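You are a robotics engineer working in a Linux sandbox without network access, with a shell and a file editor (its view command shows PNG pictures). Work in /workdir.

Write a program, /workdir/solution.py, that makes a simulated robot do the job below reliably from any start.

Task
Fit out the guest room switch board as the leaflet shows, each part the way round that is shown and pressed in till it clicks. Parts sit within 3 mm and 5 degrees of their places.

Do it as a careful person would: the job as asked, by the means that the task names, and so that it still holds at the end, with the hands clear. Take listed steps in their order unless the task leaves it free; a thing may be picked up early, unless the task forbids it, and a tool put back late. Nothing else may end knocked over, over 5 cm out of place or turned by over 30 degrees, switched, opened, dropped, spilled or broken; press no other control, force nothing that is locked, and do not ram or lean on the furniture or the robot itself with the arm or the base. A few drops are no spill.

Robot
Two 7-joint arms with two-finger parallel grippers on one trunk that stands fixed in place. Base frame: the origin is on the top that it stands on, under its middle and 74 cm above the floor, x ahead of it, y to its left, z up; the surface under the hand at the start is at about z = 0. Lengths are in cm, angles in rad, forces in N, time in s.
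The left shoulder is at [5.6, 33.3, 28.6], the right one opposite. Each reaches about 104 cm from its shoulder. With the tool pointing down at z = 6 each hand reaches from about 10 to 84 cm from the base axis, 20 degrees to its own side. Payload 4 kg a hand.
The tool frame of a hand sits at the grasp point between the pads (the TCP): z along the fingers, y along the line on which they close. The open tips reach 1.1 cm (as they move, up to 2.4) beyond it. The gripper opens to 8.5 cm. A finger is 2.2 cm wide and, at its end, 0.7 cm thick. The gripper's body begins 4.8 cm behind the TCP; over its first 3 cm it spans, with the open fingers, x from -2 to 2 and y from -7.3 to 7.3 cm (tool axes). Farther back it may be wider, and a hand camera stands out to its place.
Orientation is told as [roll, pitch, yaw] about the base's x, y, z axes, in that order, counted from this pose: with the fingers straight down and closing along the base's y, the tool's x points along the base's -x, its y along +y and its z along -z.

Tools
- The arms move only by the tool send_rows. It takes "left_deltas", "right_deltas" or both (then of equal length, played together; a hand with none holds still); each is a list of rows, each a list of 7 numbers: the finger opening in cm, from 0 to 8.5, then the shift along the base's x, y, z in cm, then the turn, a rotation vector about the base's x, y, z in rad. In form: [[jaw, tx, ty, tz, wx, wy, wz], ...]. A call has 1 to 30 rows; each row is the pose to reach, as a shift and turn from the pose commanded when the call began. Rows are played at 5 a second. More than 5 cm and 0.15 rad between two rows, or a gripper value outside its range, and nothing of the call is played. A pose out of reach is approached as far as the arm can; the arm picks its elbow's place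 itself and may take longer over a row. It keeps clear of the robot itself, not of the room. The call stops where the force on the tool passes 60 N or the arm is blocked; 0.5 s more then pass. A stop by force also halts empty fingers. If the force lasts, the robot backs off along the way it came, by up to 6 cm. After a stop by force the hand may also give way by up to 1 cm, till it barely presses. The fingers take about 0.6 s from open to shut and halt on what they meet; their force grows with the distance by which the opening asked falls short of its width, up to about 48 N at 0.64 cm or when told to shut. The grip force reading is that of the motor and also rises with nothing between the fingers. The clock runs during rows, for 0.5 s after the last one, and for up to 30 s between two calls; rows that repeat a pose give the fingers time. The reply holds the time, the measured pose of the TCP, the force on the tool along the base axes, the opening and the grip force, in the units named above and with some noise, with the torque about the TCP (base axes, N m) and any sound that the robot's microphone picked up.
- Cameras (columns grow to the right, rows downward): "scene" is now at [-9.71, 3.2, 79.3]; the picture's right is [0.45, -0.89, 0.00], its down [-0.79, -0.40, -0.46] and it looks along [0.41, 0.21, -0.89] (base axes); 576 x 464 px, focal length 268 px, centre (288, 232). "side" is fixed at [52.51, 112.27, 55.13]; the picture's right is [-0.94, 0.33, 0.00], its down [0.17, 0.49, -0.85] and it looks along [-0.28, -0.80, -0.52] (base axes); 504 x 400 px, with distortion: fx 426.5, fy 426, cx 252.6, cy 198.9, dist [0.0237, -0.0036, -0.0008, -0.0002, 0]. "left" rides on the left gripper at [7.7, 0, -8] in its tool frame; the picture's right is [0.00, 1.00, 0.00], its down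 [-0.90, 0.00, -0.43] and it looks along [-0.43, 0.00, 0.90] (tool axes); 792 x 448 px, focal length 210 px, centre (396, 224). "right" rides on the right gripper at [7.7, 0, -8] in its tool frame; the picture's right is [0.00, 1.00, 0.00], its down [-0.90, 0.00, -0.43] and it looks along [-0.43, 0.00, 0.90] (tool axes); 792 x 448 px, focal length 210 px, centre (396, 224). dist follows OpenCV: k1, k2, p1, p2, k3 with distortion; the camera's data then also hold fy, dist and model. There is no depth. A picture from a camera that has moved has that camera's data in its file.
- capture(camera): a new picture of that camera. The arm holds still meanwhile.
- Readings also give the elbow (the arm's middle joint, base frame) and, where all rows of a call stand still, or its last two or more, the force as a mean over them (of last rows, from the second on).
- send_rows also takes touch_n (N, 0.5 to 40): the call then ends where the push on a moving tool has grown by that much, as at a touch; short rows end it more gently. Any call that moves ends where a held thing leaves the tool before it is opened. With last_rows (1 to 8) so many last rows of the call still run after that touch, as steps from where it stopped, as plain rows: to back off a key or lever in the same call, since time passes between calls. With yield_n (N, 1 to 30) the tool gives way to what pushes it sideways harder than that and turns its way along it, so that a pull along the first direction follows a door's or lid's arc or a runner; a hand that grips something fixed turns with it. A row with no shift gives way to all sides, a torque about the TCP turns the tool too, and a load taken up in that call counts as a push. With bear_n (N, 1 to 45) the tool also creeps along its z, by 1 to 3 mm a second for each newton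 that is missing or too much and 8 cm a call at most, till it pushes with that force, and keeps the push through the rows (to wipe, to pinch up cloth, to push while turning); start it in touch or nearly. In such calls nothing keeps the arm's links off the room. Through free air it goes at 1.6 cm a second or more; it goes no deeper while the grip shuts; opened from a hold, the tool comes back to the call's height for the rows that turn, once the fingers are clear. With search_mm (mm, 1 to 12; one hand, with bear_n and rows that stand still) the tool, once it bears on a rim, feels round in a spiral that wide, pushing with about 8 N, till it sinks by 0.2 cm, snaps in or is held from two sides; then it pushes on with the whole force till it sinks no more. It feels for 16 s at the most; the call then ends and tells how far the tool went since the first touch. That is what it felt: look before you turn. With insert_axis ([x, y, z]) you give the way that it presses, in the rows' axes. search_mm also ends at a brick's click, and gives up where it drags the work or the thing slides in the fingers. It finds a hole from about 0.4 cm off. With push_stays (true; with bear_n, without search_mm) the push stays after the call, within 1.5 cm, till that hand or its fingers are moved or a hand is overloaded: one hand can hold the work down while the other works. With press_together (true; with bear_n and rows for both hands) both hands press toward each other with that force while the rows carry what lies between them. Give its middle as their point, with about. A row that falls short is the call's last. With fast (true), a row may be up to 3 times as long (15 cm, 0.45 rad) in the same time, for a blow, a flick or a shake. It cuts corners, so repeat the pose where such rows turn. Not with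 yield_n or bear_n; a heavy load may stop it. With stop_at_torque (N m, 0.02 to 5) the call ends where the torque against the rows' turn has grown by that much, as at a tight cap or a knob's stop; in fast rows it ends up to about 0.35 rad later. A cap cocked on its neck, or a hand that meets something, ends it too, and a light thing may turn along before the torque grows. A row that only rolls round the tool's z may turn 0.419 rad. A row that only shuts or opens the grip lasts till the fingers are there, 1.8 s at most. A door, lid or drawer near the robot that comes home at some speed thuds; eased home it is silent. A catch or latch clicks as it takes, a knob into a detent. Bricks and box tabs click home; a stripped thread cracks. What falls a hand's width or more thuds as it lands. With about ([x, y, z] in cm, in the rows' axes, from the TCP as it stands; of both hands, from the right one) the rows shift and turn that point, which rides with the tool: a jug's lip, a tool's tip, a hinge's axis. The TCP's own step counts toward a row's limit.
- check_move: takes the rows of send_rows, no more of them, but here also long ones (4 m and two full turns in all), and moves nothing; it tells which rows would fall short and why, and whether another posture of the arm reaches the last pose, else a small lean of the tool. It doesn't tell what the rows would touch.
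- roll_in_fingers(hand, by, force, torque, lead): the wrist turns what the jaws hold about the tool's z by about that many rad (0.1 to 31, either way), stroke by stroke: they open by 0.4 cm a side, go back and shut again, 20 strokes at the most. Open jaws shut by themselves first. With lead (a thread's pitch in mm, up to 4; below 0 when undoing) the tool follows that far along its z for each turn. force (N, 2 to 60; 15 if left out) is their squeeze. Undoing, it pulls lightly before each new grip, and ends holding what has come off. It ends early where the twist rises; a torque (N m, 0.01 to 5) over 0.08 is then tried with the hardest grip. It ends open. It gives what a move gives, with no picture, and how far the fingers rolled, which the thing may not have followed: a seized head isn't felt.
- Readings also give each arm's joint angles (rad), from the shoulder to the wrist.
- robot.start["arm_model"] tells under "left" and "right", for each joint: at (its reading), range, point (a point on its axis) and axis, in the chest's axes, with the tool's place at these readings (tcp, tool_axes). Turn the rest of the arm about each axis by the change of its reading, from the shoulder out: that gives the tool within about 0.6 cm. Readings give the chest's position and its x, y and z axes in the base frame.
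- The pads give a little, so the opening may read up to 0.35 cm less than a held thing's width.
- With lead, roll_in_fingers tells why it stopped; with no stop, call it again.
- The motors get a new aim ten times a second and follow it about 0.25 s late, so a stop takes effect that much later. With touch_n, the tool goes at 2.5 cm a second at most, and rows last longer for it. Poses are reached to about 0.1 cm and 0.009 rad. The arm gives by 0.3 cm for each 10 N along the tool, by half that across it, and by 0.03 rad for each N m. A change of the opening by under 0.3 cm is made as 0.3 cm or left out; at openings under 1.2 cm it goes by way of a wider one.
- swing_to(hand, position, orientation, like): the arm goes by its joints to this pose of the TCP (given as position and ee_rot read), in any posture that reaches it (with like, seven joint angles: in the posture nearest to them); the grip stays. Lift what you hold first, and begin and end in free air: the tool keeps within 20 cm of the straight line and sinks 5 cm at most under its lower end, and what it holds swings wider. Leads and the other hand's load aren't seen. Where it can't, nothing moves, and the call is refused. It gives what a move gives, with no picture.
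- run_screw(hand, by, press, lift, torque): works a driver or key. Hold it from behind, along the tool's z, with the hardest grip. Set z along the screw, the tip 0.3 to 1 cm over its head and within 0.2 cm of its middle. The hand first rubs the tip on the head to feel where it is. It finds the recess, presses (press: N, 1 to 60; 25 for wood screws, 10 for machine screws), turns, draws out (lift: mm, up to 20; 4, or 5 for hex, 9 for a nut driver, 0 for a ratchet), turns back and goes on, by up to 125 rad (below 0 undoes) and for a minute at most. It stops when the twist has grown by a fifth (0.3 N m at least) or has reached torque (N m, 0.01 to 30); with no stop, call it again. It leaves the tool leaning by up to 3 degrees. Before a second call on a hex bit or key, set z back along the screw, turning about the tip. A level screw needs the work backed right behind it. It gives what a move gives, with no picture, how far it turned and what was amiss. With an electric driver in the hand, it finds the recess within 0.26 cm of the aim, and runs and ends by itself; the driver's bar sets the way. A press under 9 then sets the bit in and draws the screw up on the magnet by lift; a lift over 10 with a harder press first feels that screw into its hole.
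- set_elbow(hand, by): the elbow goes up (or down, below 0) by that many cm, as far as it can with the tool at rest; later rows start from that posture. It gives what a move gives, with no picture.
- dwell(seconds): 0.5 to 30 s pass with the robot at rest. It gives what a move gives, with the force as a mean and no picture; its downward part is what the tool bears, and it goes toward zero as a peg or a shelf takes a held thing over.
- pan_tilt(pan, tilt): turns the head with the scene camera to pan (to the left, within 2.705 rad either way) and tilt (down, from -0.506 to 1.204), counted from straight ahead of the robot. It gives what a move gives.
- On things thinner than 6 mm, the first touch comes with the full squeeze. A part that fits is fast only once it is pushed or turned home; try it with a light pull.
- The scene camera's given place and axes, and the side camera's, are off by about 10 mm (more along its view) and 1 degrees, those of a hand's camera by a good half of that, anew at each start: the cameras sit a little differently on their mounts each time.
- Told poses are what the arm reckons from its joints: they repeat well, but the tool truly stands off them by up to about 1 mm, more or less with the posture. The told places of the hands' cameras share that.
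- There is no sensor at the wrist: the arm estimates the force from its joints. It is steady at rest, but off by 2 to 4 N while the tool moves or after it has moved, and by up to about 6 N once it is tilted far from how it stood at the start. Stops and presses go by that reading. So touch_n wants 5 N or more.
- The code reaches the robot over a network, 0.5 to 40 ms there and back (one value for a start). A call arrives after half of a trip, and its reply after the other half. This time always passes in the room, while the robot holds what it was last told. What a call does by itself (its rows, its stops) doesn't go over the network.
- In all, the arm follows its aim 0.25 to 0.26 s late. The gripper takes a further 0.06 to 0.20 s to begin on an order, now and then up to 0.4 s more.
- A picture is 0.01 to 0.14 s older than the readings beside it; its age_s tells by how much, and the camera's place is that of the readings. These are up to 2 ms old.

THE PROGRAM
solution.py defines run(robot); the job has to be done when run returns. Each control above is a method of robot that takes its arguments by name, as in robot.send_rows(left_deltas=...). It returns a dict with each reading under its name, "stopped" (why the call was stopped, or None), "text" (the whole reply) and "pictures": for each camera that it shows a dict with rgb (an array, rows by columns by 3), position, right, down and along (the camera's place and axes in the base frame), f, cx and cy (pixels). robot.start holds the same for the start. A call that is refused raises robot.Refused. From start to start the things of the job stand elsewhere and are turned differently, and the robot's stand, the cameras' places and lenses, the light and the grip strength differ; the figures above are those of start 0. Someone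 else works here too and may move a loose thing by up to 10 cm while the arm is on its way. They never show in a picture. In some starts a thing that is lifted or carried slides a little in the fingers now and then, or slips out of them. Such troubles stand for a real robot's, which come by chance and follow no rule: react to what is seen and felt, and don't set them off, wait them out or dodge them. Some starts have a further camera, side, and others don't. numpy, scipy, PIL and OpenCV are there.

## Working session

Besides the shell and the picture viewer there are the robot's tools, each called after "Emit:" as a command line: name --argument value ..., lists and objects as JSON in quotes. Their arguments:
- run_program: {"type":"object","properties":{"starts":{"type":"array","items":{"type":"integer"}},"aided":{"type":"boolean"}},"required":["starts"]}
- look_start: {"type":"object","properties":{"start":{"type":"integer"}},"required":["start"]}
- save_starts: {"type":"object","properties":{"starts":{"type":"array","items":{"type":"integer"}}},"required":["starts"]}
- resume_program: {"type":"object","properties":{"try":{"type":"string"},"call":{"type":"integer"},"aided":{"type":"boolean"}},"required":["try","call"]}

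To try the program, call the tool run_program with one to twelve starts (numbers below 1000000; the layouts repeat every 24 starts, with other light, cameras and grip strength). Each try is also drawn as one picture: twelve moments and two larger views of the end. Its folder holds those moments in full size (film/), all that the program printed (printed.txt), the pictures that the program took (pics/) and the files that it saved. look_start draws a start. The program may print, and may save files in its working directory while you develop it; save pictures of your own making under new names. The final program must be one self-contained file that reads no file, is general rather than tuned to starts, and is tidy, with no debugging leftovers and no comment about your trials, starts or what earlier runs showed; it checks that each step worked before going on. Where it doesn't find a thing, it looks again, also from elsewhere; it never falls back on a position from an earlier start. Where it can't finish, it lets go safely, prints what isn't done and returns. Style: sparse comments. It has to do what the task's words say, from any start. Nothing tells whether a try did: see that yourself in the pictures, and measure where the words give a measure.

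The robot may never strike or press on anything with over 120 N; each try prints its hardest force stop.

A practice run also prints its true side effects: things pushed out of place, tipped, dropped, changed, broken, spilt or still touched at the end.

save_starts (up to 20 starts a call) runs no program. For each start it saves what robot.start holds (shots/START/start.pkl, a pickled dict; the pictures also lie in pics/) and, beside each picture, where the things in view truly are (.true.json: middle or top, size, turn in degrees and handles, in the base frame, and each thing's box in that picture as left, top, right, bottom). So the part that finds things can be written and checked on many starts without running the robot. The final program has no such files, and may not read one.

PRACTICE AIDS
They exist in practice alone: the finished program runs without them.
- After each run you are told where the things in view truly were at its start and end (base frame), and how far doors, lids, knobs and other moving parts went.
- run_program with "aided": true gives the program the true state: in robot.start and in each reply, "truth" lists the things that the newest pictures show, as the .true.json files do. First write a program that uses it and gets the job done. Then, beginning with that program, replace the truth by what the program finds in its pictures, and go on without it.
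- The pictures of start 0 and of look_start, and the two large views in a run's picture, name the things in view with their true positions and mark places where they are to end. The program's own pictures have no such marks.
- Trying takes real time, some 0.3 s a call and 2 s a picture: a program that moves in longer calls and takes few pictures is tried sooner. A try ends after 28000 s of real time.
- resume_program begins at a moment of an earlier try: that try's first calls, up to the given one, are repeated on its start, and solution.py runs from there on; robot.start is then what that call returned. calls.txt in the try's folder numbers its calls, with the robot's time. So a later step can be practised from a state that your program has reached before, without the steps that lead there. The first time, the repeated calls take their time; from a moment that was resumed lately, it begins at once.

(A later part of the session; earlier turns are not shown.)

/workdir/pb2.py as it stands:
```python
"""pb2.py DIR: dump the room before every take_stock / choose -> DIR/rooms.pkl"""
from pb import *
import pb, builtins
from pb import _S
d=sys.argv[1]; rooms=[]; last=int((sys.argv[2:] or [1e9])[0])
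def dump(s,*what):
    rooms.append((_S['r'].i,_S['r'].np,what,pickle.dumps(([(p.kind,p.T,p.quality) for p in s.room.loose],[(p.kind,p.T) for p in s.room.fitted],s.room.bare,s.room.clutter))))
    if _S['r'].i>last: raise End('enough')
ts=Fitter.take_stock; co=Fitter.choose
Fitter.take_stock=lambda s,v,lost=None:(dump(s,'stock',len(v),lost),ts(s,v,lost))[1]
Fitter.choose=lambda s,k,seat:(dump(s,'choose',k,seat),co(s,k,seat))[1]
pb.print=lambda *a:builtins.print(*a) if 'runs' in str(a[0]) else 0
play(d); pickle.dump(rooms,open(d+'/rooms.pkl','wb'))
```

```bash
cd /workdir && cat src/d_arm.py src/f_room.py; cat x_drop.py; cat rep.py
```

```text
# ---------------------------------------------------------------- arms

TOOL_DOWN = np.diag([-1.0, 1.0, -1.0])
CAMERA = pose([7.7, 0, -8], turn(-0.4449 * Y) @ turn(np.pi / 2 * Z))
UPPER_ARM, FOREARM, HAND = 42.08, 31.44, 30.95
SAG = 0.12


class Trouble(Exception):
    """A step did not work out."""


def downward(yaw, lean=(0, 0, 0)):
    return turn(lean) @ turn(Z * yaw) @ TOOL_DOWN


def rod(a, b, radius):
    axis = unit(b - a)
    u = unit(np.cross(axis, [0.3, 0.9, 0.1]))
    ring = radius * np.array([turn(axis * t) @ u for t in np.arange(10) * np.pi / 5])
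    return np.r_[a + ring, b + ring]


@lru_cache(None)
def hand_points(opening):
    """Points all over the fingers, then those of the rest of the hand, in tool axes."""
    w, tip = opening / 2, tip_length(opening)
    across = np.linspace(-1.1, 1.1, 5)
    finger = np.r_[grid(across, (w, w + 0.7), tip - np.arange(0, 3.7, 0.6)),
                   grid((-0.8, 0, 0.8), (w + 1.35,), tip - np.arange(0.6, 3.7, 1.0))]
    knuckle, crank = np.array([w + 3.2, tip - 4.8]), np.array([6.25 + 0.2 * w, -6 - 0.5 * w])
    outline = [(w + 1.9, tip - 3.9), knuckle, (knuckle + crank) / 2, crank, crank - [0, 1.2]]
    links = np.r_[[(x, *point) for x in (-1.4, 0, 1.4) for point in outline],
                  grid((-2, 0, 2), (w, w + 1.3), (tip - 4.2,)), grid((-2, 0, 2), (0, 2.5), (-5.5,))]
    body = [rod(-Z * z, -Z * (z + 3), r) for z, r in ((7, 4.2), (13, 4.3), (19, 4.5), (26, 5.5), (32, 6))]
    cameras = [grid((6.3, 9.9), (-2.2, 0, 2.2), (-7.3, -11)), grid((7.2,), (-4.7, 0, 4.7), (-13, -16))]
    return np.r_[finger, finger * [1, -1, 1]], np.vstack([links, links * [1, -1, 1], *body, *cameras])


class Arm:
    def __init__(self, rig, side):
        self.rig, self.side = rig, side
        self.sign = 1 if side == 'left' else -1
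        foot = rig.robot.start['arm_model'][side]['point'][0]
        self.shoulder = np.array([foot[0], foot[1], rig.robot.start['chest position'][2]])
        self.mount, self.offset = np.eye(4), np.zeros(3)
        told = self.told()
        self.camera_bias = rig.robot.start['pictures'][side]['position'] - (told @ CAMERA)[:3, 3]
        self.aim, self.jaw = told, min(self.opening, 8.5)
        self.part = self.held = self.as_taken = None
        self.load = np.zeros((0, 3))

    def reading(self, name):
        return np.array(self.rig.reply[f'{self.side}_{name}'], float)

    @property
    def opening(self):
        return float(self.reading('opening'))

    def told(self):
        R = Rotation.from_euler('xyz', self.reading('ee_rot')).as_matrix() @ TOOL_DOWN
        return pose(self.reading('position'), R)

    @property
    def tool(self):
        return shifted(self.told(), self.offset)

    @property
    def goal(self):
        return shifted(self.aim, self.offset)

    def camera_pose(self, told):
        return shifted(told, self.offset - self.camera_bias) @ self.mount

    def links(self, with_hand):
        """The arm as convex blocks."""
        tool, elbow = self.tool, self.reading('elbow')
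        wrist = apply(tool, -HAND * Z)
        blocks = [rod(self.shoulder * [1, 1, 0], self.shoulder - 13 * Z, 5.3),
                  rod(self.shoulder - 13 * Z, self.shoulder + 5 * Z, 7.2),
                  rod(self.shoulder, elbow, 7.2), rod(elbow, wrist, 6.5)]
        if with_hand:
            blocks.append(apply(tool, np.vstack(hand_points(8.5))))
        return blocks

    # A posture is (azimuth, shoulder, elbow, three wrist angles) with the elbow on top.

    def posture(self, T, flipped=False):
        v = apply(T, -HAND * Z) - self.shoulder
        cosine = (v @ v - UPPER_ARM ** 2 - FOREARM ** 2) / (2 * UPPER_ARM * FOREARM)
        elbow = np.arccos(np.clip(cosine, -1, 1))
        lift = np.arctan2(norm(v[:2]), v[2]) - np.arctan2(
            FOREARM * np.sin(elbow), UPPER_ARM + FOREARM * np.cos(elbow))
        M = (turn(Z * heading(v)) @ turn(Y * (lift + elbow))).T @ T[:3, :3] * [-1, -1, 1]
        a, b, c = heading(M[:, 2]), np.arccos(np.clip(M[2, 2], -1, 1)), np.arctan2(M[2, 1], -M[2, 0])
        if flipped:
            a, b, c = wrap(a + np.pi), -b, wrap(c + np.pi)
        return np.array([heading(v), lift, elbow, a, b, c])

    def pose_at(self, q):
        upper = turn(Z * q[0]) @ turn(Y * q[1])
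        fore = upper @ turn(Y * q[2])
        R = fore @ turn(Z * q[3]) @ turn(Y * q[4]) @ turn(Z * q[5]) * [-1, -1, 1]
        return pose(self.shoulder + UPPER_ARM * upper[:, 2] + FOREARM * fore[:, 2] + HAND * R[:, 2], R)

    def postures(self, T):
        both = self.posture(T), self.posture(T, True)
        return [q for q in both if abs(q[0]) < 2.6 and 0.4 < q[2] < 2.49 and abs(q[3]) < 2.3
                and abs(q[4]) < 1.95 and abs(q[5]) < 2.95]

    def strain(self, T):
        """0 for an easy pose, more near the joints' ends, infinite out of reach."""
        return min([max(0, q[2] - 2.4) * 4 + max(0, 0.7 - q[2]) * 2 + max(0, abs(q[5]) - 2.6) * 2
                    + max(0, 0.25 - abs(q[4])) * 3 for q in self.postures(T)], default=np.inf)

    def rows(self, poses, jaw):
        rows, last = [], np.zeros(3)
        for T in poses:
            step = difference(T, self.goal)
            last = min(step[3:], step[3:] - 2 * np.pi * unit(step[3:]), key=lambda v: norm(v - last))
            rows.append(np.r_[jaw, step[:3], last].tolist())
        return rows

    def send(self, poses, jaw=None, pressing=False, **options):
        """Play one row for each pose."""
        self.jaw = self.jaw if jaw is None else float(np.clip(jaw, 0, 8.5))
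        options[f'{self.side}_deltas'] = self.rows(poses, self.jaw)
        reply = self.rig.call('send_rows', **options)
        self.aim = shifted(poses[-1], -self.offset)
        lag = difference(self.told(), self.aim)
        pressing = pressing or norm(self.reading('ft_force')) > 12
        if reply['stopped'] or not pressing and (norm(lag[:3]) > 0.25 or norm(lag[3:]) > 0.02):
            self.aim = self.told()
        elif not pressing:
            self.aim = nudged(self.aim, 0.25 * lag)
        return reply

    def follow(self, poses, jaw=None, step=4.0, **options):
        """Move through the poses. Gives the last reply; a stop ends the move."""
        dense = [self.goal]
        for T in poses:
            start, d = dense[-1], difference(T, dense[-1])
            n = int(max(norm(d[:3]) / step, norm(d[3:]) / 0.125)) + 1
            dense += [nudged(start, d * i / n) for i in range(1, n + 1)]
        dense = dense[1:]
        while True:
            n = 1
            while n < min(30, len(dense)) and norm(difference(dense[n], self.goal)[3:]) < 1.9:
                n += 1
            reply, dense = self.send(dense[:n], jaw, **options), dense[n:]
            if reply['stopped'] or not dense:
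                return reply
            gap = difference(dense[0], self.goal)
            if norm(gap[:3]) > 4.9 or norm(gap[3:]) > 0.148:
                raise Trouble('the arm fell short')

    def move(self, poses, jaw=None, step=4.0):
        """Move through free air."""
        reply = self.follow(poses, jaw, step)
        if not reply['stopped'] and 0.25 < norm(difference(self.goal, poses[-1])[:3]) < 3:
            reply = self.follow(poses[-1:], step=1)
        if reply['stopped'] or norm(difference(self.tool, poses[-1])[:3]) > 0.5:
            raise Trouble(reply['stopped'] or 'the arm fell short')
        self.check_grip()

    def check_grip(self):
        if self.part and self.opening < 0.4:
            raise Trouble('it slipped out of the fingers')

    def take(self, part, view, held):
        self.part, self.held, self.as_taken = part, held, (view, held)
        points = apply(held, part.shape.samples[::3, :3])
        self.load = points - SAG * norm(points, axis=1, keepdims=True) * self.tool[2, :3]

    def check_slide(self):
        """Allow for a part that has slid down in the fingers. Gives how far, and how well it is recognised."""
        view, (before, held) = self.look(), self.as_taken
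        depth, match = measure_slide(before, view, self.part.shape, held)
        self.held = shifted(held, -depth * view.tool[2, :3])
        LOG('  slide', depth, match)  #DEV
        return depth, match

    def ease_off(self):
        lag = difference(self.tool, self.goal)
        if norm(lag[:3]) > 0.15:
            self.send([shifted(self.goal, 0.9 * lag[:3])], pressing=True)

    def release(self, play):
        """Open the fingers a little and lift them clear."""
        self.ease_off()
        if play:
            self.send([self.goal], self.opening + play, pressing=True)
        self.part, self.load = None, np.zeros((0, 3))
        self.follow([shifted(self.goal, 5 * Z)], step=1.5)

    def route(self, stops, target, room, points):
        """Up, through the postures above everything in the room, and down to the target."""
        way = [self.goal] + [self.pose_at(q) for a, b in zip(stops, stops[1:])
                             for q in np.linspace(a, b, max(int(np.abs(b - a).max() / 0.18), 3) + 1)[1:]]
        way[-1] = target
        heights = np.array([T[2, 3] for T in way])
        swept = np.array([apply(T, points) for T in way])
        needed = heights + room.lift_needed(swept)
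        needed[1:-1] = np.maximum.reduce([needed[:-2] - 1, needed[1:-1], needed[2:] - 1])
        lifts = np.maximum(needed, np.linspace(heights[0], heights[-1], len(way))) - heights
        gaps = room.tall_distance(swept + lifts[:, None, None] * Z).min(1)
        if lifts.max() < 22 and gaps.min() > min(0.6, gaps[0] - 0.1, gaps[-1] - 0.1):
            return [shifted(T, lift * Z) for T, lift in zip(way, lifts)] + [target]

    def detours(self, q0, ends, target):
        """Ways round that stop at two postures, the short ones first."""
        found = []
        for q1 in ends * (300 // max(len(ends), 1)):
            stops = [q0]
            for shares in np.sort(RANDOM.uniform(-0.5, 1.5, (2, 3)).clip(0, 1), 0):
                q = q0 + (q1 - q0) * shares[[0, 0, 0, 1, 1, 2]]
                T = shifted(self.pose_at(q), RANDOM.normal(0, 6, 3))
                T[2, 3] = max(self.goal[2, 3], target[2, 3]) + RANDOM.uniform(0, 4)
                stops += sorted(self.postures(T), key=lambda p: norm(p - q))[:1]
            found.append(stops + [q1])
        return sorted(found, key=lambda stops: norm(np.diff(stops, axis=0) * [3, 3, 3, 1, 1, 1], axis=1).sum())

    def routes(self, target, room, jaw):
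        points = np.vstack([*hand_points(round(max(jaw, self.opening), 1)), self.load])
        wrist = self.reading('joint angles')[4:] * [self.sign, 1, self.sign]
        starts = [self.posture(self.goal, flipped) for flipped in (False, True)]
        for q in starts:
            q[3:] = wrist + wrap(q[3:] - wrist)
        q0 = min(starts, key=lambda q: norm(q[3:] - wrist))
        ends = sorted(self.postures(target), key=lambda q: norm(q - q0) + 3 * abs(q[3]))
        yield from filter(None, (self.route([q0, q1], target, room, points) for q1 in ends))
        LOG('  detour')  #DEV
        yield from filter(None, (self.route(stops, target, room, points) for stops in self.detours(q0, ends, target)))

    def in_reach(self, way, then):
        poses = way[:-1:len(way) // 28 + 1] + [way[-1], *then]
        reply = self.rig.call('check_move', **{f'{self.side}_deltas': self.rows(poses, self.jaw)})
        return 'fall short' not in reply['text']

    def raise_elbow(self):
        across = unit(np.cross(Z, apply(self.tool, -HAND * Z) - self.shoulder))
        if abs((self.reading('elbow') - self.shoulder) @ across) > 9:
            self.rig.call('set_elbow', hand=self.side, by=20)
            self.send([self.goal] * 2)

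    def travel(self, target, room, jaw=None, then=()):
        """Go to the target through free air; the poses in then must be in reach from there."""
        jaw = self.jaw if jaw is None else jaw
        for way in itertools.islice(self.routes(target, room, jaw), 8):
            if self.in_reach(way, then):
                self.move(way, jaw)
                return self.raise_elbow()
        raise OutOfReach('the place is out of reach')

    def look(self):
        return self.rig.look(self.side)


class OutOfReach(Trouble):
    """Nothing moved."""


class Rig:
    """The robot, its latest readings and what it has heard."""

    def __init__(self, robot):
        self.robot, self.reply, self.clicks, self.pops = robot, robot.start, 0, 0
        self.arms = {side: Arm(self, side) for side in ('left', 'right')}

    def call(self, name, **arguments):
        try:
            reply = getattr(self.robot, name)(**arguments)
        except self.robot.Refused as refusal:
            raise Trouble(str(refusal)) from None
        if 'left_position' in reply:
            self.reply = reply
        heard = str(reply.get('heard'))
        self.clicks += 'snap' in heard or 'click' in heard
        self.pops += 'pop' in heard
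        return reply

    def view(self, camera, picture):
        links = [b for side, arm in self.arms.items() for b in arm.links(side != camera)]
        return View(picture, self.arms.get(camera), links)

    def look(self, camera):
        return self.view(camera, self.call('capture', camera=camera)['pictures'][camera])


# ---------------------------------------------------------------- the room

PLAN = grid(np.arange(-25, 95), np.arange(-90, 130), (0,)).reshape(120, 220, 3)
LUGS = [grid((side * 13.1, side * 15.7), (-1.4, 1.4), (-BOARD_TOP, 0.7 - BOARD_TOP)) for side in (-1, 1)]


def box_distance(points, T, corners):
    """Distance from the box that spans the corners, which are given in T's axes."""
    q = apply(inv(T), points)
    q = np.maximum(q - corners.max(0), corners.min(0) - q)
    return norm(np.maximum(q, 0), axis=-1) + np.minimum(q.max(-1), 0)


def on_plan(chart, points):
    cells = np.clip(np.round(points - PLAN[0, 0])[..., :2], 0, np.array(chart.shape) - 1).astype(int)
    return chart[cells[..., 0], cells[..., 1]]


def depth_inside(chart):
    return cv2.distanceTransform(chart.astype(np.uint8), cv2.DIST_L2, 5)


class Room:
    """Where things are, and what the hands have to keep clear of."""

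    def __init__(self, board, leaflet, shoulders):
        self.board, self.leaflet, self.shoulders = board, leaflet, shoulders
        self.next_leaflet = leaflet @ pose(-42 * Y)
        self.loose, self.fitted = [], []
        self.bare, self.clutter = np.zeros(PLAN.shape[:2], bool), np.zeros(PLAN.shape[:2])

    def stock(self):
        return Counter(part.kind for part in self.loose)

    def ours(self, point):
        """Whether a point is on the board's part of the table; the other kit lies before the right arm."""
        return point[1] > self.shoulders[1][1] + 13

    def fixtures(self):
        """The board's lugs, the leaflets with their props and the head's post, as blocks."""
        leaflet = np.r_[grid((-0.6, 17), (-21.5, 21.5), (-0.6, 0.2)), grid((14.1,), (-21.5, 21.5), (26,))]
        return [*apply(self.board, LUGS), apply(self.leaflet, leaflet), apply(self.next_leaflet, leaflet),
                rod(0 * Z, 25 * Z, 5)]

    def open_bays(self):
        holes = [apply(self.board, hull) for hull in BOARD.hulls[1:]]
        return [h for h in holes if all(norm((p.middle - h.mean(0))[:2]) > 1 for p in self.fitted)]

    def chart(self, views):
        """Note where the table is bare, and guess generous heights for the unknown things on it."""
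        for view in views:
            plain = (view.usual > -2.5) & view.table & ~view.fixed & ~view.board
            plain = cv2.erode(plain.astype(np.uint8), np.ones((3, 3), np.uint8))
            self.bare |= (sample(plain, view.project(PLAN)) > 0.9) & (norm(PLAN - view.eye, axis=2) < 70)
        table = np.zeros(self.bare.shape, np.uint8)
        cv2.fillConvexPoly(table, cv2.convexHull(np.argwhere(self.bare)[:, ::-1].astype(np.int32)), 1)
        unknown = (depth_inside(table) > 3) & ~self.bare & (self.low_distance(PLAN) > 1.5)
        depth = depth_inside(unknown & (self.tall_distance(PLAN) > 3))
        self.clutter = (2 + 2.3 * depth) * (depth > 0) * (cv2.dilate(depth, np.ones((5, 5))) > 2.5)

    def low_distance(self, points, without=None):
        """From the board and the parts."""
        boxes = [(self.board, corners) for corners in (BOARD.hulls[0], *LUGS)]
        for part in self.loose + self.fitted:
            if part is not without:
                whole = part.kind != 'frame' and part not in self.fitted
                boxes += [(part.T, c) for c in ([part.shape.corners] if whole else part.shape.hulls[:4])]
        flat = points.reshape(-1, 3)
        low, high = flat.min(0) - 3, flat.max(0) + 3
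        distance = np.full(points.shape[:-1], 3.0)
        for T, corners in boxes:
            placed = apply(T, corners)
            if (placed.max(0) > low).all() and (placed.min(0) < high).all():
                distance = np.minimum(distance, box_distance(points, T, corners))
        return distance

    def tall_distance(self, points):
        """From the leaning leaflets, the wall behind them and the robot's own posts."""
        distance = self.leaflet[0, 3] + 18 - points[..., 0]
        for leaflet in (self.leaflet, self.next_leaflet):
            x, y, z = np.moveaxis(apply(inv(leaflet), points), -1, 0)
            distance = np.minimum(distance, np.maximum(0.49 * z - 0.87 * x, np.abs(y) - 21))
        for post in (*self.shoulders, 0 * Z):
            radius = np.clip(points[..., 2] - 9, 4.8, 7)
            distance = np.minimum(distance, norm(points[..., :2] - post[:2], axis=-1) - radius)
        return distance

    def clearance(self, points, without=None):
        """The least distance from anything but the table."""
        clutter = on_plan(self.clutter, points)
        low = points[points[:, 2] < max(10, points[:, 2].min() + 1)]
        return min(self.low_distance(low, without).min(), self.tall_distance(points).min() - 0.4,
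                   np.where(clutter > 0, points[:, 2] - clutter, 3).min())

    def lift_needed(self, points):
        """By how much each set of points has to rise to pass over everything."""
        heights = on_plan(self.clutter, points).clip(4.8)
        for leaflet in (self.leaflet, self.next_leaflet):
            x, y, _ = np.moveaxis(apply(inv(leaflet), points), -1, 0)
            heights = np.maximum(heights, (np.abs(y) < 22) * (2.3 + 1.78 * x))
        tall = [(self.board, BOARD.hulls[0], 7.2)] + [
            (np.eye(4), p.corners * [1, 1, 0], p.corners[:, 2].max() + 1.2) for p in self.loose]
        for T, corners, height in tall:
            if height > 5:
                heights = np.maximum(heights, height * (box_distance(points * [1, 1, 0], T, corners) < 4))
        return (heights - points[..., 2]).max(-1).clip(0)

_ins=Fitter.insert; _done=Counter(); _cho=Fitter.choose
def _g(self): return _S.setdefault('g',np.random.default_rng(int(abs(self.room.board[0,3])*1e6)))
def _drop(self,arm,seat):
    g=_g(self); k=arm.part.kind; key=len(self.steps)
    if _done[key] or g.random()>{'rocker':.15,'frame':.6,'lens':.7,'knob':.7,'carrier':.6,'regulator':.6,'neon':.5}.get(k,.3): return _ins(self,arm,seat)
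    _done[key]+=1
    home=shifted(seat@inv(arm.held),(ENTRIES[k][0]+1.7)*Z); self.park(self.left if arm is self.right else self.right)
    way=next(arm.routes(home,self.room,0),None)
    if way is None: return _ins(self,arm,seat)
    dense=[arm.goal]
    for T in way:
        a,d=dense[-1],difference(T,dense[-1]); n=int(max(norm(d[:3])/4,norm(d[3:])/.125))+1
        dense+=[nudged(a,d*i/n) for i in range(1,n+1)]
    j=int(g.uniform(.3,1)*(len(dense)-4))+1
    arm.move(dense[:j+1])
    arm.follow(dense[j+1:j+3],arm.opening+1.0,4.5)
    LOG('DROP',k,arm.tool[:3,3]); _S['at']=1
    arm.send([shifted(arm.goal,3*Z)]); arm.send([arm.goal],0)
    raise Trouble('test drop')
def _choose(self,kind,seat):
    if kind in ROUND and not _done[kind]:
        _done[kind]=1
        if _g(self).random()<.3:
            p=[p for p in self.room.loose if p.kind==kind][0]; p.T=p.T@pose(2*p.shape.middle,turn(np.pi*Y)); _done[len(self.steps)]=1; LOG('DROP flip',kind)
    try: return _cho(self,kind,seat)
    except Trouble:
        _done['no']+=1
        if _done['no']>3: raise Missing('test: no plan')
        raise
Fitter.insert=_drop; Fitter.choose=_choose
import sys,glob,re
from collections import Counter
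for f in sorted(glob.glob(f'/workdir/runs/{sys.argv[1]}*/dev.txt')):
    L=open(f).read().split('\n'); c=lambda k:sum(k in l for l in L)
    print('==',f.split('/')[-2],L[-2][:20],'snaps',c('heard: snap'),'plans',c('PLAN'),'setdown',c('set down'),'detour',c('detour'),'search',c('search'))
    n=0
    for l in L:
        m=re.search(r' slide (\S+)',l)
        if any(k in l for k in ('TROUBLE','Error','push False','pop','thud','its limit','blocked','REFUSED','DROP')) or 'stock' in l and '{} {}' not in l or m and any(float(x) for x in m[1].split()):
            n+=1
            if n<=int((sys.argv[2:] or [9])[0]): print('  ',re.sub(r' +',' ',l)[:150])
```

```bash
cd /workdir && for s in 28 30; do echo "=== $s"; grep -n -E "lens|DROP|FLIP" runs/019_start$s/dev.txt | head -5; awk '/PLAN lens/{f=1} f' runs/019_start$s/dev.txt | grep -v "push " | cut -c1-170 | head -60; done
```

```text
=== 28
5:[79 p23 112s] DROP rocker [49.47 44.51  9.56]
124:[450 p82 563s] DROP regulator [43.54 36.4  11.89]
138:[501 p91 635s] DROP aerial [33.19 46.77 12.05]
152:[549 p100 699s] DROP chime [26.51 33.91 12.11]
193:[677 p117 900s] DROP carrier [26.64 46.79 11.34]
[751 p128 1014s] PLAN lens right [15. 13.] cost 14.304 at [18.2  32.61  0.56] tilt [7. 7.] jaw 2.886
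[756 p129 1032s]   hover [ 0.07 -0.12  0.   -0.   -0.    0.2 ] q 0.778 
[756 p129 1032s] PLAN lens right [15. 13.] cost 14.569 at [18.27 32.49  0.56] tilt [7. 7.] jaw 2.886
[759 p130 1046s]   hover [-0.07 -0.03  0.    0.   -0.    0.03] q 0.783 
[762 p131 1050s]   grasped op 0.114 off [ 0.04 -0.    0.03] ag 0.733
[771 p131 1059s]   set down [ 0.01  0.   -0.03]
[773 p131 1061s] PLAN lens right [31.52  8.28] cost 12.217 at [15.   13.    0.56] tilt [56. 34.] jaw 2.886
[777 p131 1088s]    < set_elbow right hand out of reach, approached as far as the arm can: row 1
[779 p132 1089s]   hover [-0.05  0.08  0.    0.    0.   -0.55] q 0.778 
[779 p132 1089s] PLAN lens right [31.52  8.28] cost 12.212 at [14.95 13.08  0.56] tilt [56. 34.] jaw 2.886
[782 p133 1109s]   hover [-0.07 -0.02  0.   -0.   -0.    0.01] q 0.783 
[785 p134 1114s]   grasped op 0.114 off [-0.04  0.    0.  ] ag 0.75
[787 p134 1115s]    < check_move right hand would fall short: row 11, 12, 13, 14 (row 11: the arm would meet the robot's body; short by 0.7 cm and 0.035 rad; another post
[787 p134 1115s]   detour
[788 p134 1115s]    < check_move right hand would fall short: row 13, 14, 15, 16, 17, 18, 19 (row 13: the arm would meet the robot's body; short by 2.7 cm and 0.105 rad; 
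[789 p134 1115s]    < check_move right hand would fall short: row 13, 14, 15, 16 (row 13: the arm would meet the robot's body; short by 2.2 cm and 0.122 rad; another post
[790 p134 1115s]    < check_move right hand would fall short: row 12, 13, 14, 15, 16, 17, 18, 19 (row 12: the arm would meet the robot's body; short by 4.0 cm and 0.157 r
[791 p134 1115s]    < check_move right hand would fall short: row 14, 15, 16, 17 (row 14: the arm would meet the robot's body; short by 2.3 cm and 0.122 rad; another post
[792 p134 1115s]    < check_move right hand would fall short: row 15, 17, 18, 19 (row 15: the arm would meet the robot's body; short by 1.0 cm and 0.0 rad; another postur
[793 p134 1115s]    < check_move right hand would fall short: row 14, 16, 17, 18 (row 14: the arm would meet the robot's body; short by 1.0 cm and 0.052 rad; another post
[794 p134 1115s]    < check_move right hand would fall short: row 16, 17, 18 (row 16: the arm would meet the robot's body; short by 1.7 cm and 0.175 rad; another posture 
[799 p134 1124s]    < set_elbow right hand out of reach, approached as far as the arm can: row 1
[805 p134 1129s]   set down [0.01 0.04 0.01]
[807 p134 1132s] PLAN lens right [22. 10.] cost 5.366 at [32.    8.    1.19] tilt [49. 41.] jaw 2.886
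[810 p134 1143s]    < set_elbow right hand out of reach, approached as far as the arm can: row 1
[812 p135 1144s]   gone lens [32.    8.    1.19]
[812 p135 1144s]   new lens [30.15  9.78  0.74] [-1.  0.  0.] 0.891
[812 p135 1144s] PLAN lens right [29.72  7.48] cost 10.447 at [30.15  9.78  0.74] tilt [0. 0.] jaw 2.886
[817 p135 1164s]    < set_elbow right hand out of reach, approached as far as the arm can: row 1
[819 p136 1165s]   hover [ 0.06 -0.03  0.    0.   -0.    0.05] q 0.848 
[822 p137 1169s]   grasped op 0.114 off [ 0.09 -0.   -0.  ] ag 0.786
[827 p137 1180s]    < set_elbow right hand out of reach, approached as far as the arm can: row 1
[835 p137 1186s]   set down [-0.02  0.01 -0.04]
[837 p137 1188s] PLAN lens right [30.  7.] cost 5.244 at [30.    7.    0.74] tilt [56. 34.] jaw 2.886
[840 p137 1196s]    < set_elbow right hand out of reach, approached as far as the arm can: row 1
[842 p138 1197s]   hover [-0.06  0.14  0.    0.    0.   -0.03] q 0.957 
[845 p139 1201s]   grasped op 0.084 off [-0.08 -0.    0.01] ag 1.0
[849 p139 1209s]    < set_elbow right hand out of reach, approached as far as the arm can: row 1
[856 p139 1214s]   set down [-0.02 -0.04 -0.02]
[858 p139 1217s] PLAN lens left direct cost 0.532 at [30.    7.    1.19] tilt [0. 0.] jaw 2.886
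[865 p140 1231s]   gone lens [30.    7.    1.19]
[865 p140 1231s]   new lens [29.64  7.18  0.56] [0. 0. 1.] 0.8
[865 p140 1231s] PLAN lens left direct cost 0.534 at [29.64  7.18  0.56] tilt [0. 0.] jaw 2.886
[868 p141 1233s]   hover [0.   0.02 0.   0.   0.   0.37] q 0.778 
[868 p141 1233s] PLAN lens left direct cost 0.533 at [29.64  7.19  0.56] tilt [0. 0.] jaw 2.886
[871 p142 1236s]   hover [-0.   -0.01  0.    0.    0.    0.36] q 0.778 
[871 p142 1236s] PLAN lens left direct cost 0.536 at [29.64  7.18  0.56] tilt [0. 0.] jaw 2.886
[874 p143 1238s]   hover [ 0.02 -0.01  0.    0.    0.    0.21] q 0.703 
[874 p143 1238s] PLAN lens left direct cost 0.532 at [29.66  7.17  0.56] tilt [0. 0.] jaw 2.886
[877 p144 1240s]   hover [-0.01  0.02  0.    0.    0.   -0.4 ] q 0.717 
[877 p144 1240s] PLAN lens left direct cost 0.535 at [29.65  7.19  0.56] tilt [0. 0.] jaw 2.886
[880 p145 1242s]   hover [-0.   -0.01  0.    0.    0.   -0.39] q 0.778 
[880 p145 1242s] PLAN lens left direct cost 0.537 at [29.65  7.19  0.56] tilt [0. 0.] jaw 2.886
[883 p146 1245s]   hover [0.02 0.01 0.   0.   0.   0.  ] q 0.62 
[886 p147 1249s]   grasped op 0.114 off [-0.02 -0.    0.03] ag 0.688
[890 p148 1254s]   slide 0.0 0.906
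[896 p149 1257s]   slide 0.0 0.803
[902 p150 1261s]   slide 0.0 0.866
[908 p151 1265s]   slide 0.0 0.815
[914 p152 1268s]   slide 0.0 0.811
=== 30
55:[243 p49 305s] DROP rocker [31.97 26.48 11.8 ]
111:[411 p72 553s] DROP neon [32.6  46.58 10.16]
125:[460 p81 616s] DROP outlet [23.1  21.59 11.84]
155:[570 p98 747s] DROP regulator [31.03 24.83 11.87]
209:[745 p124 1011s] DROP flip lens
[745 p124 1011s] PLAN lens right [40.    0.44] cost 12.158 at [31.69  3.38  0.56] tilt [56. 34.] jaw 2.886
[748 p124 1037s]    < set_elbow right hand out of reach, approached as far as the arm can: row 1
[750 p125 1038s]   hover [ 0.04 -0.05  0.    0.    0.   -0.43] q 0.8 
[750 p125 1038s] PLAN lens right [40.    0.44] cost 12.152 at [31.73  3.33  0.56] tilt [56. 34.] jaw 2.886
[753 p126 1060s]   hover [-0.02  0.    0.   -0.    0.    0.  ] q 0.778 
[756 p127 1064s]   grasped op 0.104 off [-0.03  0.   -0.06] ag 0.706
[766 p127 1078s]   set down [ 0.01 -0.01 -0.1 ]
[768 p127 1081s] PLAN lens left [40.  1.] cost 5.217 at [40.    1.    1.19] tilt [49. 41.] jaw 2.886
[774 p127 1099s]    < set_elbow left hand out of reach, approached as far as the arm can: row 1
[776 p128 1100s]   gone lens [40.    1.    1.19]
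[776 p128 1100s]   new lens [39.94 -0.19  0.56] [0. 0. 1.] 0.717
[776 p128 1100s] PLAN lens left direct cost 0.526 at [39.94 -0.19  0.56] tilt [0. 0.] jaw 2.886
[779 p129 1104s]   hover [ 0.    0.14  0.    0.    0.   -0.09] q 0.627 
[782 p130 1109s]   grasped op 0.074 off [-0.05  0.    0.04] ag 0.688
[786 p131 1113s]   slide 0.0 0.905
[793 p132 1118s]   slide 0.0 0.789
[799 p133 1121s]   slide 0.0 0.82
[805 p134 1125s]   slide 0.0 0.787
[811 p135 1128s]   slide 0.0 0.806
[817 p136 1132s]   slide 0.0 0.802
[823 p137 1136s]   slide 0.0 0.837
[829 p138 1139s]   slide 0.0 0.813
[835 p139 1142s]   slide 0.0 0.828
[841 p140 1146s]   slide 0.0 0.831
[847 p141 1150s]   slide 0.0 0.799
[852 p141 1153s] TROUBLE lens it does not go in
[852 p141 1153s]   detour
[854 p141 1157s]   detour
[856 p141 1160s]   detour
[857 p141 1164s]    < send_rows stopped in row 9 (left hand): the force on the tool changed by as much as was asked; the commanded pose now lies on the row's line, as far
[859 p141 1166s] search lens [27.46 12.17  2.5 ]
[862 p141 1172s]    < set_elbow left hand out of reach, approached as far as the arm can: row 1
[873 p144 1189s]   tumbled? [27.53 12.04  5.54] [-0.07  0.07  1.  ] gain 12.7 q 0.819
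[873 p144 1189s]   tumbled? [27.54 12.06  5.53] [ 0.04  0.12 -0.99] gain 12.309 q 0.75
[873 p144 1189s]   tumbled? [36.49 20.85  3.82] [ 0.81 -0.21  0.54] gain -1.525 q -0.213
[873 p144 1189s]   new lens [27.53 12.04  5.54] [-0.07  0.07  1.  ] 0.819
[873 p144 1189s] PLAN lens left [43. 24.] cost 3.371 at [27.53 12.04  5.54] tilt [7. 2.] jaw 2.886
[877 p145 1204s]   hover [ 0.01 -0.01  0.    0.    0.   -0.16] q 0.587 
[880 p146 1208s]   grasped op 0.074 off [-0.01  0.   -0.04] ag 0.625
[890 p146 1218s]   set down [0.03 0.01 0.16]
[892 p146 1220s] PLAN lens left direct cost 0.497 at [43.   24.    0.56] tilt [0. 0.] jaw 2.886
[895 p147 1222s]   hover [-0.01 -0.14  0.    0.    0.    0.07] q 0.733 
[898 p148 1227s]   grasped op 0.074 off [-0.05  0.    0.01] ag 0.688
[902 p149 1230s]   slide -0.0 0.865
[908 p150 1234s]   slide 0.0 0.778
[914 p151 1237s]   slide 0.0 0.789
[920 p152 1241s]   slide 0.0 0.783
[926 p153 1244s]   slide 0.0 0.758
[932 p154 1248s]   slide 0.0 0.829
[938 p155 1252s]   slide 0.0 0.834
[944 p156 1255s]   slide 0.0 0.768
[950 p157 1258s]   slide 0.0 0.817
[956 p158 1262s]   slide 0.0 0.826
[962 p159 1266s]   slide 0.0 0.798
[967 p159 1269s] TROUBLE lens it does not go in
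[967 p159 1269s]   detour
[969 p159 1273s]   detour
[971 p159 1275s]   detour
[972 p159 1279s]    < send_rows stopped in row 9 (left hand): the force on the tool changed by as much as was asked; the commanded pose now lies on the row's line, as far
[974 p159 1281s] search lens [35.04 25.83  2.5 ]
```

```bash
cd /workdir && cat lib.py; cat v2.py; cat dev_wrap.py; ls runs/019_start28 runs/019_start28/pics | head -20
```

```text
import glob,pickle,types
for f in sorted(glob.glob('/workdir/src/*.py')): exec(compile(open(f).read(),f,'exec'))
np.set_printoptions(precision=3,suppress=True,linewidth=170)
def load(f): return pickle.load(open(f,'rb'))
def sheet(ims,n):
    ims=list(ims)
    while len(ims)%n: ims.append(np.zeros_like(ims[0]))
    return np.vstack([np.hstack(ims[i:i+n]) for i in range(0,len(ims),n)])
def fakerig(s): return Rig(types.SimpleNamespace(start=load(f'/workdir/shots/{s}/start.pkl')))
def replay(d):
    """views of a recorded run, with its calibration"""
    L=load(d+'/log.pkl'); fs=[f for f in sorted(glob.glob(d+'/pics/*.png'),key=lambda f:int(f.split('/')[-1].split('_')[0])) if '/000_' not in f]
    b=Bench.__new__(Bench); Bench.__init__(b,types.SimpleNamespace(start=L['start']))
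    for a in b.arms: a.mount,a.offset=L['cal'][a.side]
    b.room=Room(L['board'],L['leaflet'],[b.left.shoulder,b.right.shoulder])
    b.room.next_leaflet=L.get('next',pose(L['leaflet'][:3,3]+[-2,-73,0]))
    caps=[];rep=L['start'];truth=L['start'].get('truth')
    for n,k,r in L['log']:
        if 'left_position' in r: rep=r
        if n=='capture': caps.append((k['camera'],r,rep))
    def view(i):
        cam,r,rep=caps[i]; b.rig.reply=rep
        v=b.rig.view(cam,dict(r['pictures'][cam],rgb=cv2.imread(fs[i])[...,::-1])); v.truth=r.get('truth'); v.file=fs[i]; return v
    return b,view,len(caps),L
NAMES={'rocker switch':'rocker','neon indicator':'neon','grey fuse holder':'fuse holder','fan regulator':'regulator','blue chime switch':'chime','three-pin outlet':'outlet','black aerial outlet':'aerial','brown fan knob':'knob','red lens':'lens'}
def true_parts(L):
    D={}
    for T in [L['start'].get('truth')]+[r.get('truth') for n,k,r in L['log']]:
        for t in T or []: D[(t['name'],round(t['centre'][0]/2),round(t['centre'][1]/2))]=t
    out=[]
    for t in D.values():
        if t['name'] not in NAMES: print(t); continue
        T=pose(t['centre'],turn(Z*np.radians(t['yaw']))@turn(-Y*np.radians(t['tilt'])))@pose([0,0,-t['size'][2]/2])
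        if not any(norm(T[:3,3]-o[1][:3,3])<.5 for o in out): out.append((NAMES[t['name']],T))
    return out
SURV=sorted(glob.glob('/workdir/runs/00[78]_*'))
def plot_room(r,s=4):
    im=np.dstack([r.bare*90+0*r.clutter,r.bare*90+0*r.clutter,r.bare*90+np.clip(r.clutter*25,0,255)]).astype(np.uint8)
    im=cv2.resize(im,None,fx=s,fy=s,interpolation=cv2.INTER_NEAREST)[::-1,::-1].copy()
    def px(p): q=(np.asarray(p)-PLAN[0,0])[...,:2]+.5; return np.round(np.stack([im.shape[1]-q[...,1]*s,im.shape[0]-q[...,0]*s],-1)).astype(np.int32)
    for c in r.fixtures()+[apply(r.board,BOARD.hulls[0])]: cv2.polylines(im,[cv2.convexHull(px(c))],True,(255,200,0),1)
    for p in r.loose:
        for c in p.blocks: cv2.polylines(im,[cv2.convexHull(px(c))],True,(0,255,0) if p.T[2,2]>.99 else (0,255,255),1)
        cv2.putText(im,p.kind[:2],tuple(map(int,px(p.middle)+[6,0])),0,.4,(255,255,255))
    return im
_S={}
def LOG(*a): print(*a)
def crop(v,p,r=45,s=5,parts=()):
    u=np.round(v.project(p)).astype(int); im=np.pad(cv2.imread(v.file),((r,r),(r,r),(0,0)))
    u=np.clip(u,0,np.array(v.rgb.shape[1::-1]))
    c=cv2.resize(im[u[1]:u[1]+2*r,u[0]:u[0]+2*r],None,fx=s,fy=s,interpolation=cv2.INTER_CUBIC)
    c=(255*(c/255)**.7).astype(np.uint8)
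    for kind,T in parts:
        for q in v.project(apply(T,SHAPES[kind].edges_seen(apply(inv(T),v.eye))[0])):
            cv2.circle(c,tuple(map(int,np.round((q-u+r+.5)*s))),1,(0,255,0),-1)
    return c
def grasps(kind,pat='01*'):
    import re
    for f in sorted(glob.glob(f'/workdir/runs/{pat}/dev.txt')):
        k=None
        for l in open(f):
            m=re.search(r'PLAN (.*?) (left|right) (.*) cost .* at \[(.*?)\]',l)
            if m: k=m[1]; at=np.array(m[4].split(),float); direct=m[3]=='direct'
            if 'grasped' in l and k==kind: yield f[:-8],int(re.search(r' p(\d+)',l)[1]),at,direct
def room_at(d,call):
    """bench+room as dumped by pb2.py at the first take_stock/choose from this call on"""
    b,view,n,L=replay(d)
    i,p,what,s=next(r for r in load(d+'/rooms.pkl') if r[0]>=call); loose,fitted,b.room.bare,b.room.clutter=pickle.loads(s)
    for k,T,q in loose: P=Part(k,T); P.quality=q; b.room.loose.append(P)
    b.room.fitted=[Part(*f) for f in fitted]
    return b,view,p,what
from lib import *
import sys
b,view,n,L=replay('runs/'+sys.argv[1]); ims=[]; r=int(sys.argv[2])
for p in map(int,sys.argv[3:]):
    v=view(p-1)
    c=cv2.resize(crop(v,apply(v.tool,[0,0,3.5]),r,4),(440,440),interpolation=cv2.INTER_AREA)
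    cv2.putText(c,f'p{p}',(5,20),0,.6,(0,0,255),2)
    ims.append(c)
cv2.imwrite('v/a.png',sheet(ims,3))

# ======== development wrapper
import pickle as _pk, time as _tm, traceback as _tb
class _Rec:
    def __init__(s,r): s._r=r; s.start=r.start; s.Refused=r.Refused; s.log=[]; s.np=0
    def __getattr__(s,n):
        def f(**k):
            try: r=getattr(s._r,n)(**k)
            except s.Refused as e:
                LOG('REFUSED',n,str(e)[:200]); raise
            d={a:b for a,b in r.items() if a!='pictures'}
            d['pictures']={c:{a:b for a,b in p.items() if a!='rgb'} for c,p in r.get('pictures',{}).items()}
            s.log.append((n,k,d)); s.np+=n=='capture'
            if 'time' in r: _S['t']=r['time']
            if n!='capture':
                x=[l for l in r['text'].split('\n') if not l.startswith(('left_','right_','chest','head','time','every row','left joints','right joints','stops so far'))]
                if x: LOG('   <',n,' | '.join(x)[:330])
            return r
        return f
_S={'t':0,'t0':_tm.time()}
def LOG(*a):
    np.set_printoptions(precision=2,suppress=True,linewidth=200)
    with open('dev.txt','a') as f: print(f"[{len(_S['r'].log)} p{_S['r'].np} {_S['t']:.0f}s]",*[round(float(v),3) if isinstance(v,(float,np.floating)) else v for v in a],file=f)
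_run=run
_init=Bench.__init__
def _i(s,*a): _S['b']=s; _init(s,*a)
Bench.__init__=_i
def run(robot):
    r=_S['r']=_Rec(robot)
    try: _run(r)
    except Exception: LOG(_tb.format_exc()); print('CRASH',_tb.format_exc()[-400:])
    finally:
        b=_S.get('b')
        LOG('real',_tm.time()-_S['t0'],'cpu',_tm.process_time())
        st={a:v for a,v in r.start.items() if a!='pictures'}; st['pictures']={c:{a:v for a,v in p.items() if a!='rgb'} for c,p in r.start['pictures'].items()}
        _pk.dump(dict(start=st,log=r.log,cal={a.side:(a.mount,a.offset) for a in b.arms},board=b.room.board,leaflet=b.room.leaflet,next=b.room.next_leaflet,extra=_S.get('extra')),open('log.pkl','wb'))
runs/019_start28:
calls.txt
dev.txt
film
film.png
log.pkl
pics
printed.txt
solution.py

runs/019_start28/pics:
000_left.json
000_left.png
000_right.json
000_right.png
000_scene.json
000_scene.png
000_side.json
000_side.png
001_right.json
```

```bash
cd /workdir && for s in 28 30 31 35 32 33; do echo "=== $s"; awk '/PLAN lens|flip/{f=1} f' runs/019_start$s/dev.txt | grep -E "PLAN|TROUBLE|DROP|new |snap|its limit|blocked" | sed -E 's/cost [0-9.]+ //; s/ +/ /g; s/jaw.*//' | cut -c1-110 | awk '{k=$4 $5 $6 $7; if(k!=p) print; p=k}' | head -22; done; grep "push False" runs/019_start30/dev.txt | tail -25 | head -4 | cut -c1-200
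```

```text
=== 28
[751 p128 1014s] DROP flip lens
[751 p128 1014s] PLAN lens right [15. 13.] at [18.2 32.61 0.56] tilt [7. 7.] 
[773 p131 1061s] PLAN lens right [31.52 8.28] at [15. 13. 0.56] tilt [56. 34.] 
[807 p134 1132s] PLAN lens right [22. 10.] at [32. 8. 1.19] tilt [49. 41.] 
[812 p135 1144s] new lens [30.15 9.78 0.74] [-1. 0. 0.] 0.891
[812 p135 1144s] PLAN lens right [29.72 7.48] at [30.15 9.78 0.74] tilt [0. 0.] 
[837 p137 1188s] PLAN lens right [30. 7.] at [30. 7. 0.74] tilt [56. 34.] 
[858 p139 1217s] PLAN lens left direct at [30. 7. 1.19] tilt [0. 0.] 
[865 p140 1231s] new lens [29.64 7.18 0.56] [0. 0. 1.] 0.8
[865 p140 1231s] PLAN lens left direct at [29.64 7.18 0.56] tilt [0. 0.] 
[956 p158 1295s] TROUBLE lens it does not go in
[977 p161 1333s] new lens [26.33 10.84 0.56] [0. 0. 1.] 0.837
[977 p161 1333s] PLAN lens left direct at [26.33 10.84 0.56] tilt [0. 0.] 
[1053 p174 1392s] TROUBLE lens it does not go in
[1072 p177 1426s] new lens [26.33 10.74 0.56] [0. 0. 1.] 0.825
[1072 p177 1426s] PLAN lens left direct at [26.33 10.74 0.56] tilt [7. 7.] 
[1149 p190 1485s] TROUBLE lens it does not go in
[1168 p193 1519s] new lens [26.43 10.72 0.56] [0. 0. 1.] 0.77
[1168 p193 1519s] PLAN lens left direct at [26.43 10.72 0.56] tilt [7. 7.] 
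[1212 p199 1560s] TROUBLE lens it did not click home
=== 30
[745 p124 1011s] DROP flip lens
[745 p124 1011s] PLAN lens right [40. 0.44] at [31.69 3.38 0.56] tilt [56. 34.] 
[768 p127 1081s] PLAN lens left [40. 1.] at [40. 1. 1.19] tilt [49. 41.] 
[776 p128 1100s] new lens [39.94 -0.19 0.56] [0. 0. 1.] 0.717
[776 p128 1100s] PLAN lens left direct at [39.94 -0.19 0.56] tilt [0. 0.] 
[852 p141 1153s] TROUBLE lens it does not go in
[873 p144 1189s] new lens [27.53 12.04 5.54] [-0.07 0.07 1. ] 0.819
[873 p144 1189s] PLAN lens left [43. 24.] at [27.53 12.04 5.54] tilt [7. 2.] 
[892 p146 1220s] PLAN lens left direct at [43. 24. 0.56] tilt [0. 0.] 
[967 p159 1269s] TROUBLE lens it does not go in
[986 p162 1301s] new lens [35.27 26.12 5.51] [ 0.1 -0.01 1. ] 0.748
[986 p162 1301s] PLAN lens left [38. 44.] at [35.27 26.12 5.51] tilt [7. 2.] 
[1004 p164 1326s] PLAN lens left direct at [38. 44. 0.56] tilt [7. 7.] 
[1082 p177 1382s] TROUBLE lens it does not go in
[1101 p180 1411s] new lens [34.63 42.64 0.56] [0. 0. 1.] 0.766
[1101 p180 1411s] PLAN lens left direct at [34.63 42.64 0.56] tilt [7. 7.] 
[1110 p182 1422s] TROUBLE lens stopped in row 6 (left hand): the held thing left the tool; the commanded pose 
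[1125 p185 1447s] new lens [38.82 50.16 0.56] [0. 0. 1.] 0.826
[1125 p185 1447s] PLAN lens left direct at [38.82 50.16 0.56] tilt [7. 7.] 
[1144 p190 1465s] TROUBLE lens it has shifted too far in the fingers
[1154 p190 1474s] PLAN lens left direct at [38.77 50.11 0.56] tilt [7. 7.] 
[1191 p200 1507s] TROUBLE lens it has shifted too far in the fingers
=== 31
[818 p135 1176s] DROP flip lens
[818 p135 1176s] PLAN lens right [17.48 6.72] at [26.13 6.97 0.56] tilt [56. 34.] 
[841 p137 1240s] PLAN lens right [17. 7.] at [17. 7. 1.19] tilt [49. 41.] 
[845 p138 1252s] new lens [17.98 6.48 0.56] [0. 0. 1.] 0.689
[845 p138 1252s] PLAN lens left direct at [17.98 6.48 0.56] tilt [7. 7.] 
[929 p151 1324s] TROUBLE lens it does not go in
[948 p154 1360s] new lens [18.35 5.34 0.56] [0. 0. 1.] 0.672
[948 p154 1360s] PLAN lens left direct at [18.35 5.34 0.56] tilt [0. 0.] 
[971 p159 1385s] TROUBLE lens it has shifted too far in the fingers
[980 p159 1395s] PLAN lens left direct at [18.31 5.29 0.56] tilt [0. 0.] 
[1058 p173 1448s] TROUBLE lens it does not go in
[1077 p176 1484s] new lens [18.22 5.5 0.56] [0. 0. 1.] 0.844
[1077 p176 1484s] PLAN lens left direct at [18.22 5.5 0.56] tilt [7. 7.] 
[1152 p189 1541s] TROUBLE lens it does not go in
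[1173 p192 1580s] new lens [18.03 5.73 0.56] [0. 0. 1.] 0.785
[1173 p192 1580s] PLAN lens left direct at [18.03 5.73 0.56] tilt [7. 7.] 
[1249 p205 1637s] TROUBLE lens it does not go in
[1268 p208 1671s] new lens [18.04 5.23 0.56] [0. 0. 1.] 0.745
[1268 p208 1671s] PLAN lens left direct at [18.04 5.23 0.56] tilt [7. 7.] 
[1295 p215 1701s] TROUBLE lens it has shifted too far in the fingers
[1305 p215 1713s] PLAN lens left direct at [18.04 5.24 0.56] tilt [7. 7.] 
[1389 p231 1774s] TROUBLE lens it does not go in
=== 35
[637 p110 846s] DROP flip lens
[637 p110 846s] PLAN lens right [13.44 16. ] at [43.12 27.73 0.56] tilt [49. 41.] 
[661 p112 904s] PLAN lens right [23. 12.] at [14. 16. 1.26] tilt [49. 41.] 
[686 p115 948s] PLAN lens left direct at [23. 12. 1.26] tilt [7. 7.] 
[695 p116 966s] TROUBLE lens the fingers did not close on it
[697 p116 969s] PLAN lens left direct at [22.9 11.81 1.26] tilt [7. 7.] 
[700 p117 972s] new lens [22.98 12.4 0.56] [0. 0. 1.] 0.739
[700 p117 972s] PLAN lens left direct at [22.98 12.4 0.56] tilt [7. 7.] 
[776 p130 1025s] TROUBLE lens it does not go in
[797 p133 1064s] new lens [24.96 9.56 0.56] [0. 0. 1.] 0.815
[797 p133 1064s] PLAN lens left direct at [24.96 9.56 0.56] tilt [0. 0.] 
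[878 p146 1126s] TROUBLE lens it does not go in
[883 p146 1138s] < send_rows stopped in row 14 (left hand): the force on the tool passed its limit at 60 N (th
[897 p149 1161s] new lens [24.92 9.58 0.56] [0. 0. 1.] 0.824
[897 p149 1161s] PLAN lens left direct at [24.92 9.58 0.56] tilt [7. 7.] 
[920 p154 1183s] TROUBLE lens it has shifted too far in the fingers
[930 p154 1193s] PLAN lens left direct at [24.94 9.57 0.56] tilt [7. 7.] 
[959 p161 1220s] TROUBLE lens it has shifted too far in the fingers
[969 p161 1230s] PLAN lens left direct at [24.96 9.55 0.56] tilt [7. 7.] 
[1008 p166 1264s] TROUBLE lens it did not click home
[1023 p169 1290s] new lens [33.71 41.89 6.16] [-0.93 0.34 -0.12] 0.559
[1023 p169 1290s] PLAN lens left [39.48 53.72] at [33.71 41.89 6.16] tilt [9. 0.] 
=== 32
[822 p131 1190s] PLAN lens left direct at [43.89 -1.37 0.56] tilt [0. 0.] 
[835 p133 1214s] DROP lens [39.24 25.77 10.26]
[837 p133 1216s] TROUBLE lens test drop
[852 p136 1241s] new lens [41.14 33.61 0.8 ] [-0.87 -0.5 0.01] 0.897
[852 p136 1241s] PLAN lens left [42.72 24.48] at [41.14 33.61 0.8 ] tilt [0. 0.] 
[855 p137 1252s] new lens [42.57 26.32 0.56] [0. 0. 1.] 0.382
[855 p137 1252s] PLAN lens left direct at [42.57 26.32 0.56] tilt [0. 0.] 
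[934 p150 1308s] TROUBLE lens it does not go in
[953 p153 1340s] new lens [35.24 27.55 5.74] [ 0.69 0.3 -0.66] 0.759
[953 p153 1340s] PLAN lens left [39. 53.56] at [35.24 27.55 5.74] tilt [22. 20.] 
[974 p155 1376s] PLAN lens left [38. 50.] at [39. 53. 0.77] tilt [56. 34.] 
[994 p157 1408s] PLAN lens left direct at [38. 50. 1.19] tilt [0. 0.] 
[1012 p161 1424s] < send_rows heard: snap
[1016 p162 1428s] PLAN knob right direct at [19.72 13.27 0.6 ] tilt [7. 7.] 
[1043 p169 1457s] DROP knob [25.84 27.37 10.3 ]
[1045 p169 1459s] TROUBLE knob test drop
[1059 p172 1483s] new knob [20.56 31.29 1.29] [-1. 0. 0.] 0.93
[1059 p172 1483s] PLAN knob right [13.6 15.95] at [20.56 31.29 1.29] tilt [0. 0.] 
[1071 p176 1507s] new knob [20.58 31.29 1.29] [-1. 0. 0.] 0.888
[1071 p176 1507s] PLAN knob right [12.74 16.54] at [20.58 31.29 1.29] tilt [0. 0.] 
[1083 p180 1531s] new knob [20.56 31.3 1.29] [-1. 0. 0.] 0.872
[1083 p180 1531s] PLAN knob right [13.6 15.96] at [20.56 31.3 1.29] tilt [0. 0.] 
=== 33
[776 p129 1065s] PLAN lens left direct at [42.53 19.2 0.56] tilt [0. 0.] 
[788 p131 1084s] DROP lens [38.76 34.78 10.19]
[790 p131 1086s] TROUBLE lens test drop
[805 p134 1110s] new lens [40.24 34.69 0.75] [-0.45 -0.73 -0.51] 0.774
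[805 p134 1110s] PLAN lens left [38.48 53.72] at [40.24 34.69 0.75] tilt [21. 10.] 
[825 p136 1141s] PLAN lens left [38. 54.] at [38. 54. 0.74] tilt [56. 34.] 
[844 p138 1172s] PLAN lens left direct at [38. 54. 1.19] tilt [0. 0.] 
[851 p139 1184s] TROUBLE lens the fingers did not close on it
[854 p139 1187s] PLAN lens left direct at [38.11 54.16 1.19] tilt [0. 0.] 
[860 p140 1198s] new lens [37.53 54.55 0.56] [0. 0. 1.] 0.8
[860 p140 1198s] PLAN lens left direct at [37.53 54.55 0.56] tilt [0. 0.] 
[874 p143 1210s] < send_rows heard: snap
[878 p144 1213s] PLAN knob right direct at [15.2 29.84 0.6 ] tilt [21. 21.] 
[890 p146 1233s] DROP knob [24.67 36.71 10.36]
[892 p146 1235s] TROUBLE knob test drop
[906 p149 1259s] new knob [18.95 33.77 0.6 ] [0. 0. 1.] 0.711
[906 p149 1259s] PLAN knob right direct at [18.95 33.77 0.6 ] tilt [7. 7.] 
[1016 p163 1340s] TROUBLE knob it does not go in
[1038 p166 1384s] new knob [11.61 -3.31 0.6 ] [0. 0. 1.] 0.689
[1038 p166 1384s] PLAN knob left direct at [11.61 -3.31 0.6 ] tilt [14. 14.] 
[1124 p179 1452s] TROUBLE knob it does not go in
[1144 p182 1490s] new knob [10.4 3.05 0.6 ] [0. 0. 1.] 0.799
[1020 p167 1345s]   push False 1.02/0 0.66/3 0.66/15 side [0.03 0.04] [-2.1  0.6]
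[1026 p168 1348s]   push False 1.07/0 0.63/3 0.63/14 side [-0.01  0.02] [-1.8 -1. ]
[1032 p169 1352s]   push False 1.08/0 0.68/1 0.68/14 side [ 0.06 -0.  ] [ 0.6 -0.9]
[1038 p170 1355s]   push False 1.00/0 0.66/0 0.66/14 side [0.   0.06] [-4.5  2.4]
```

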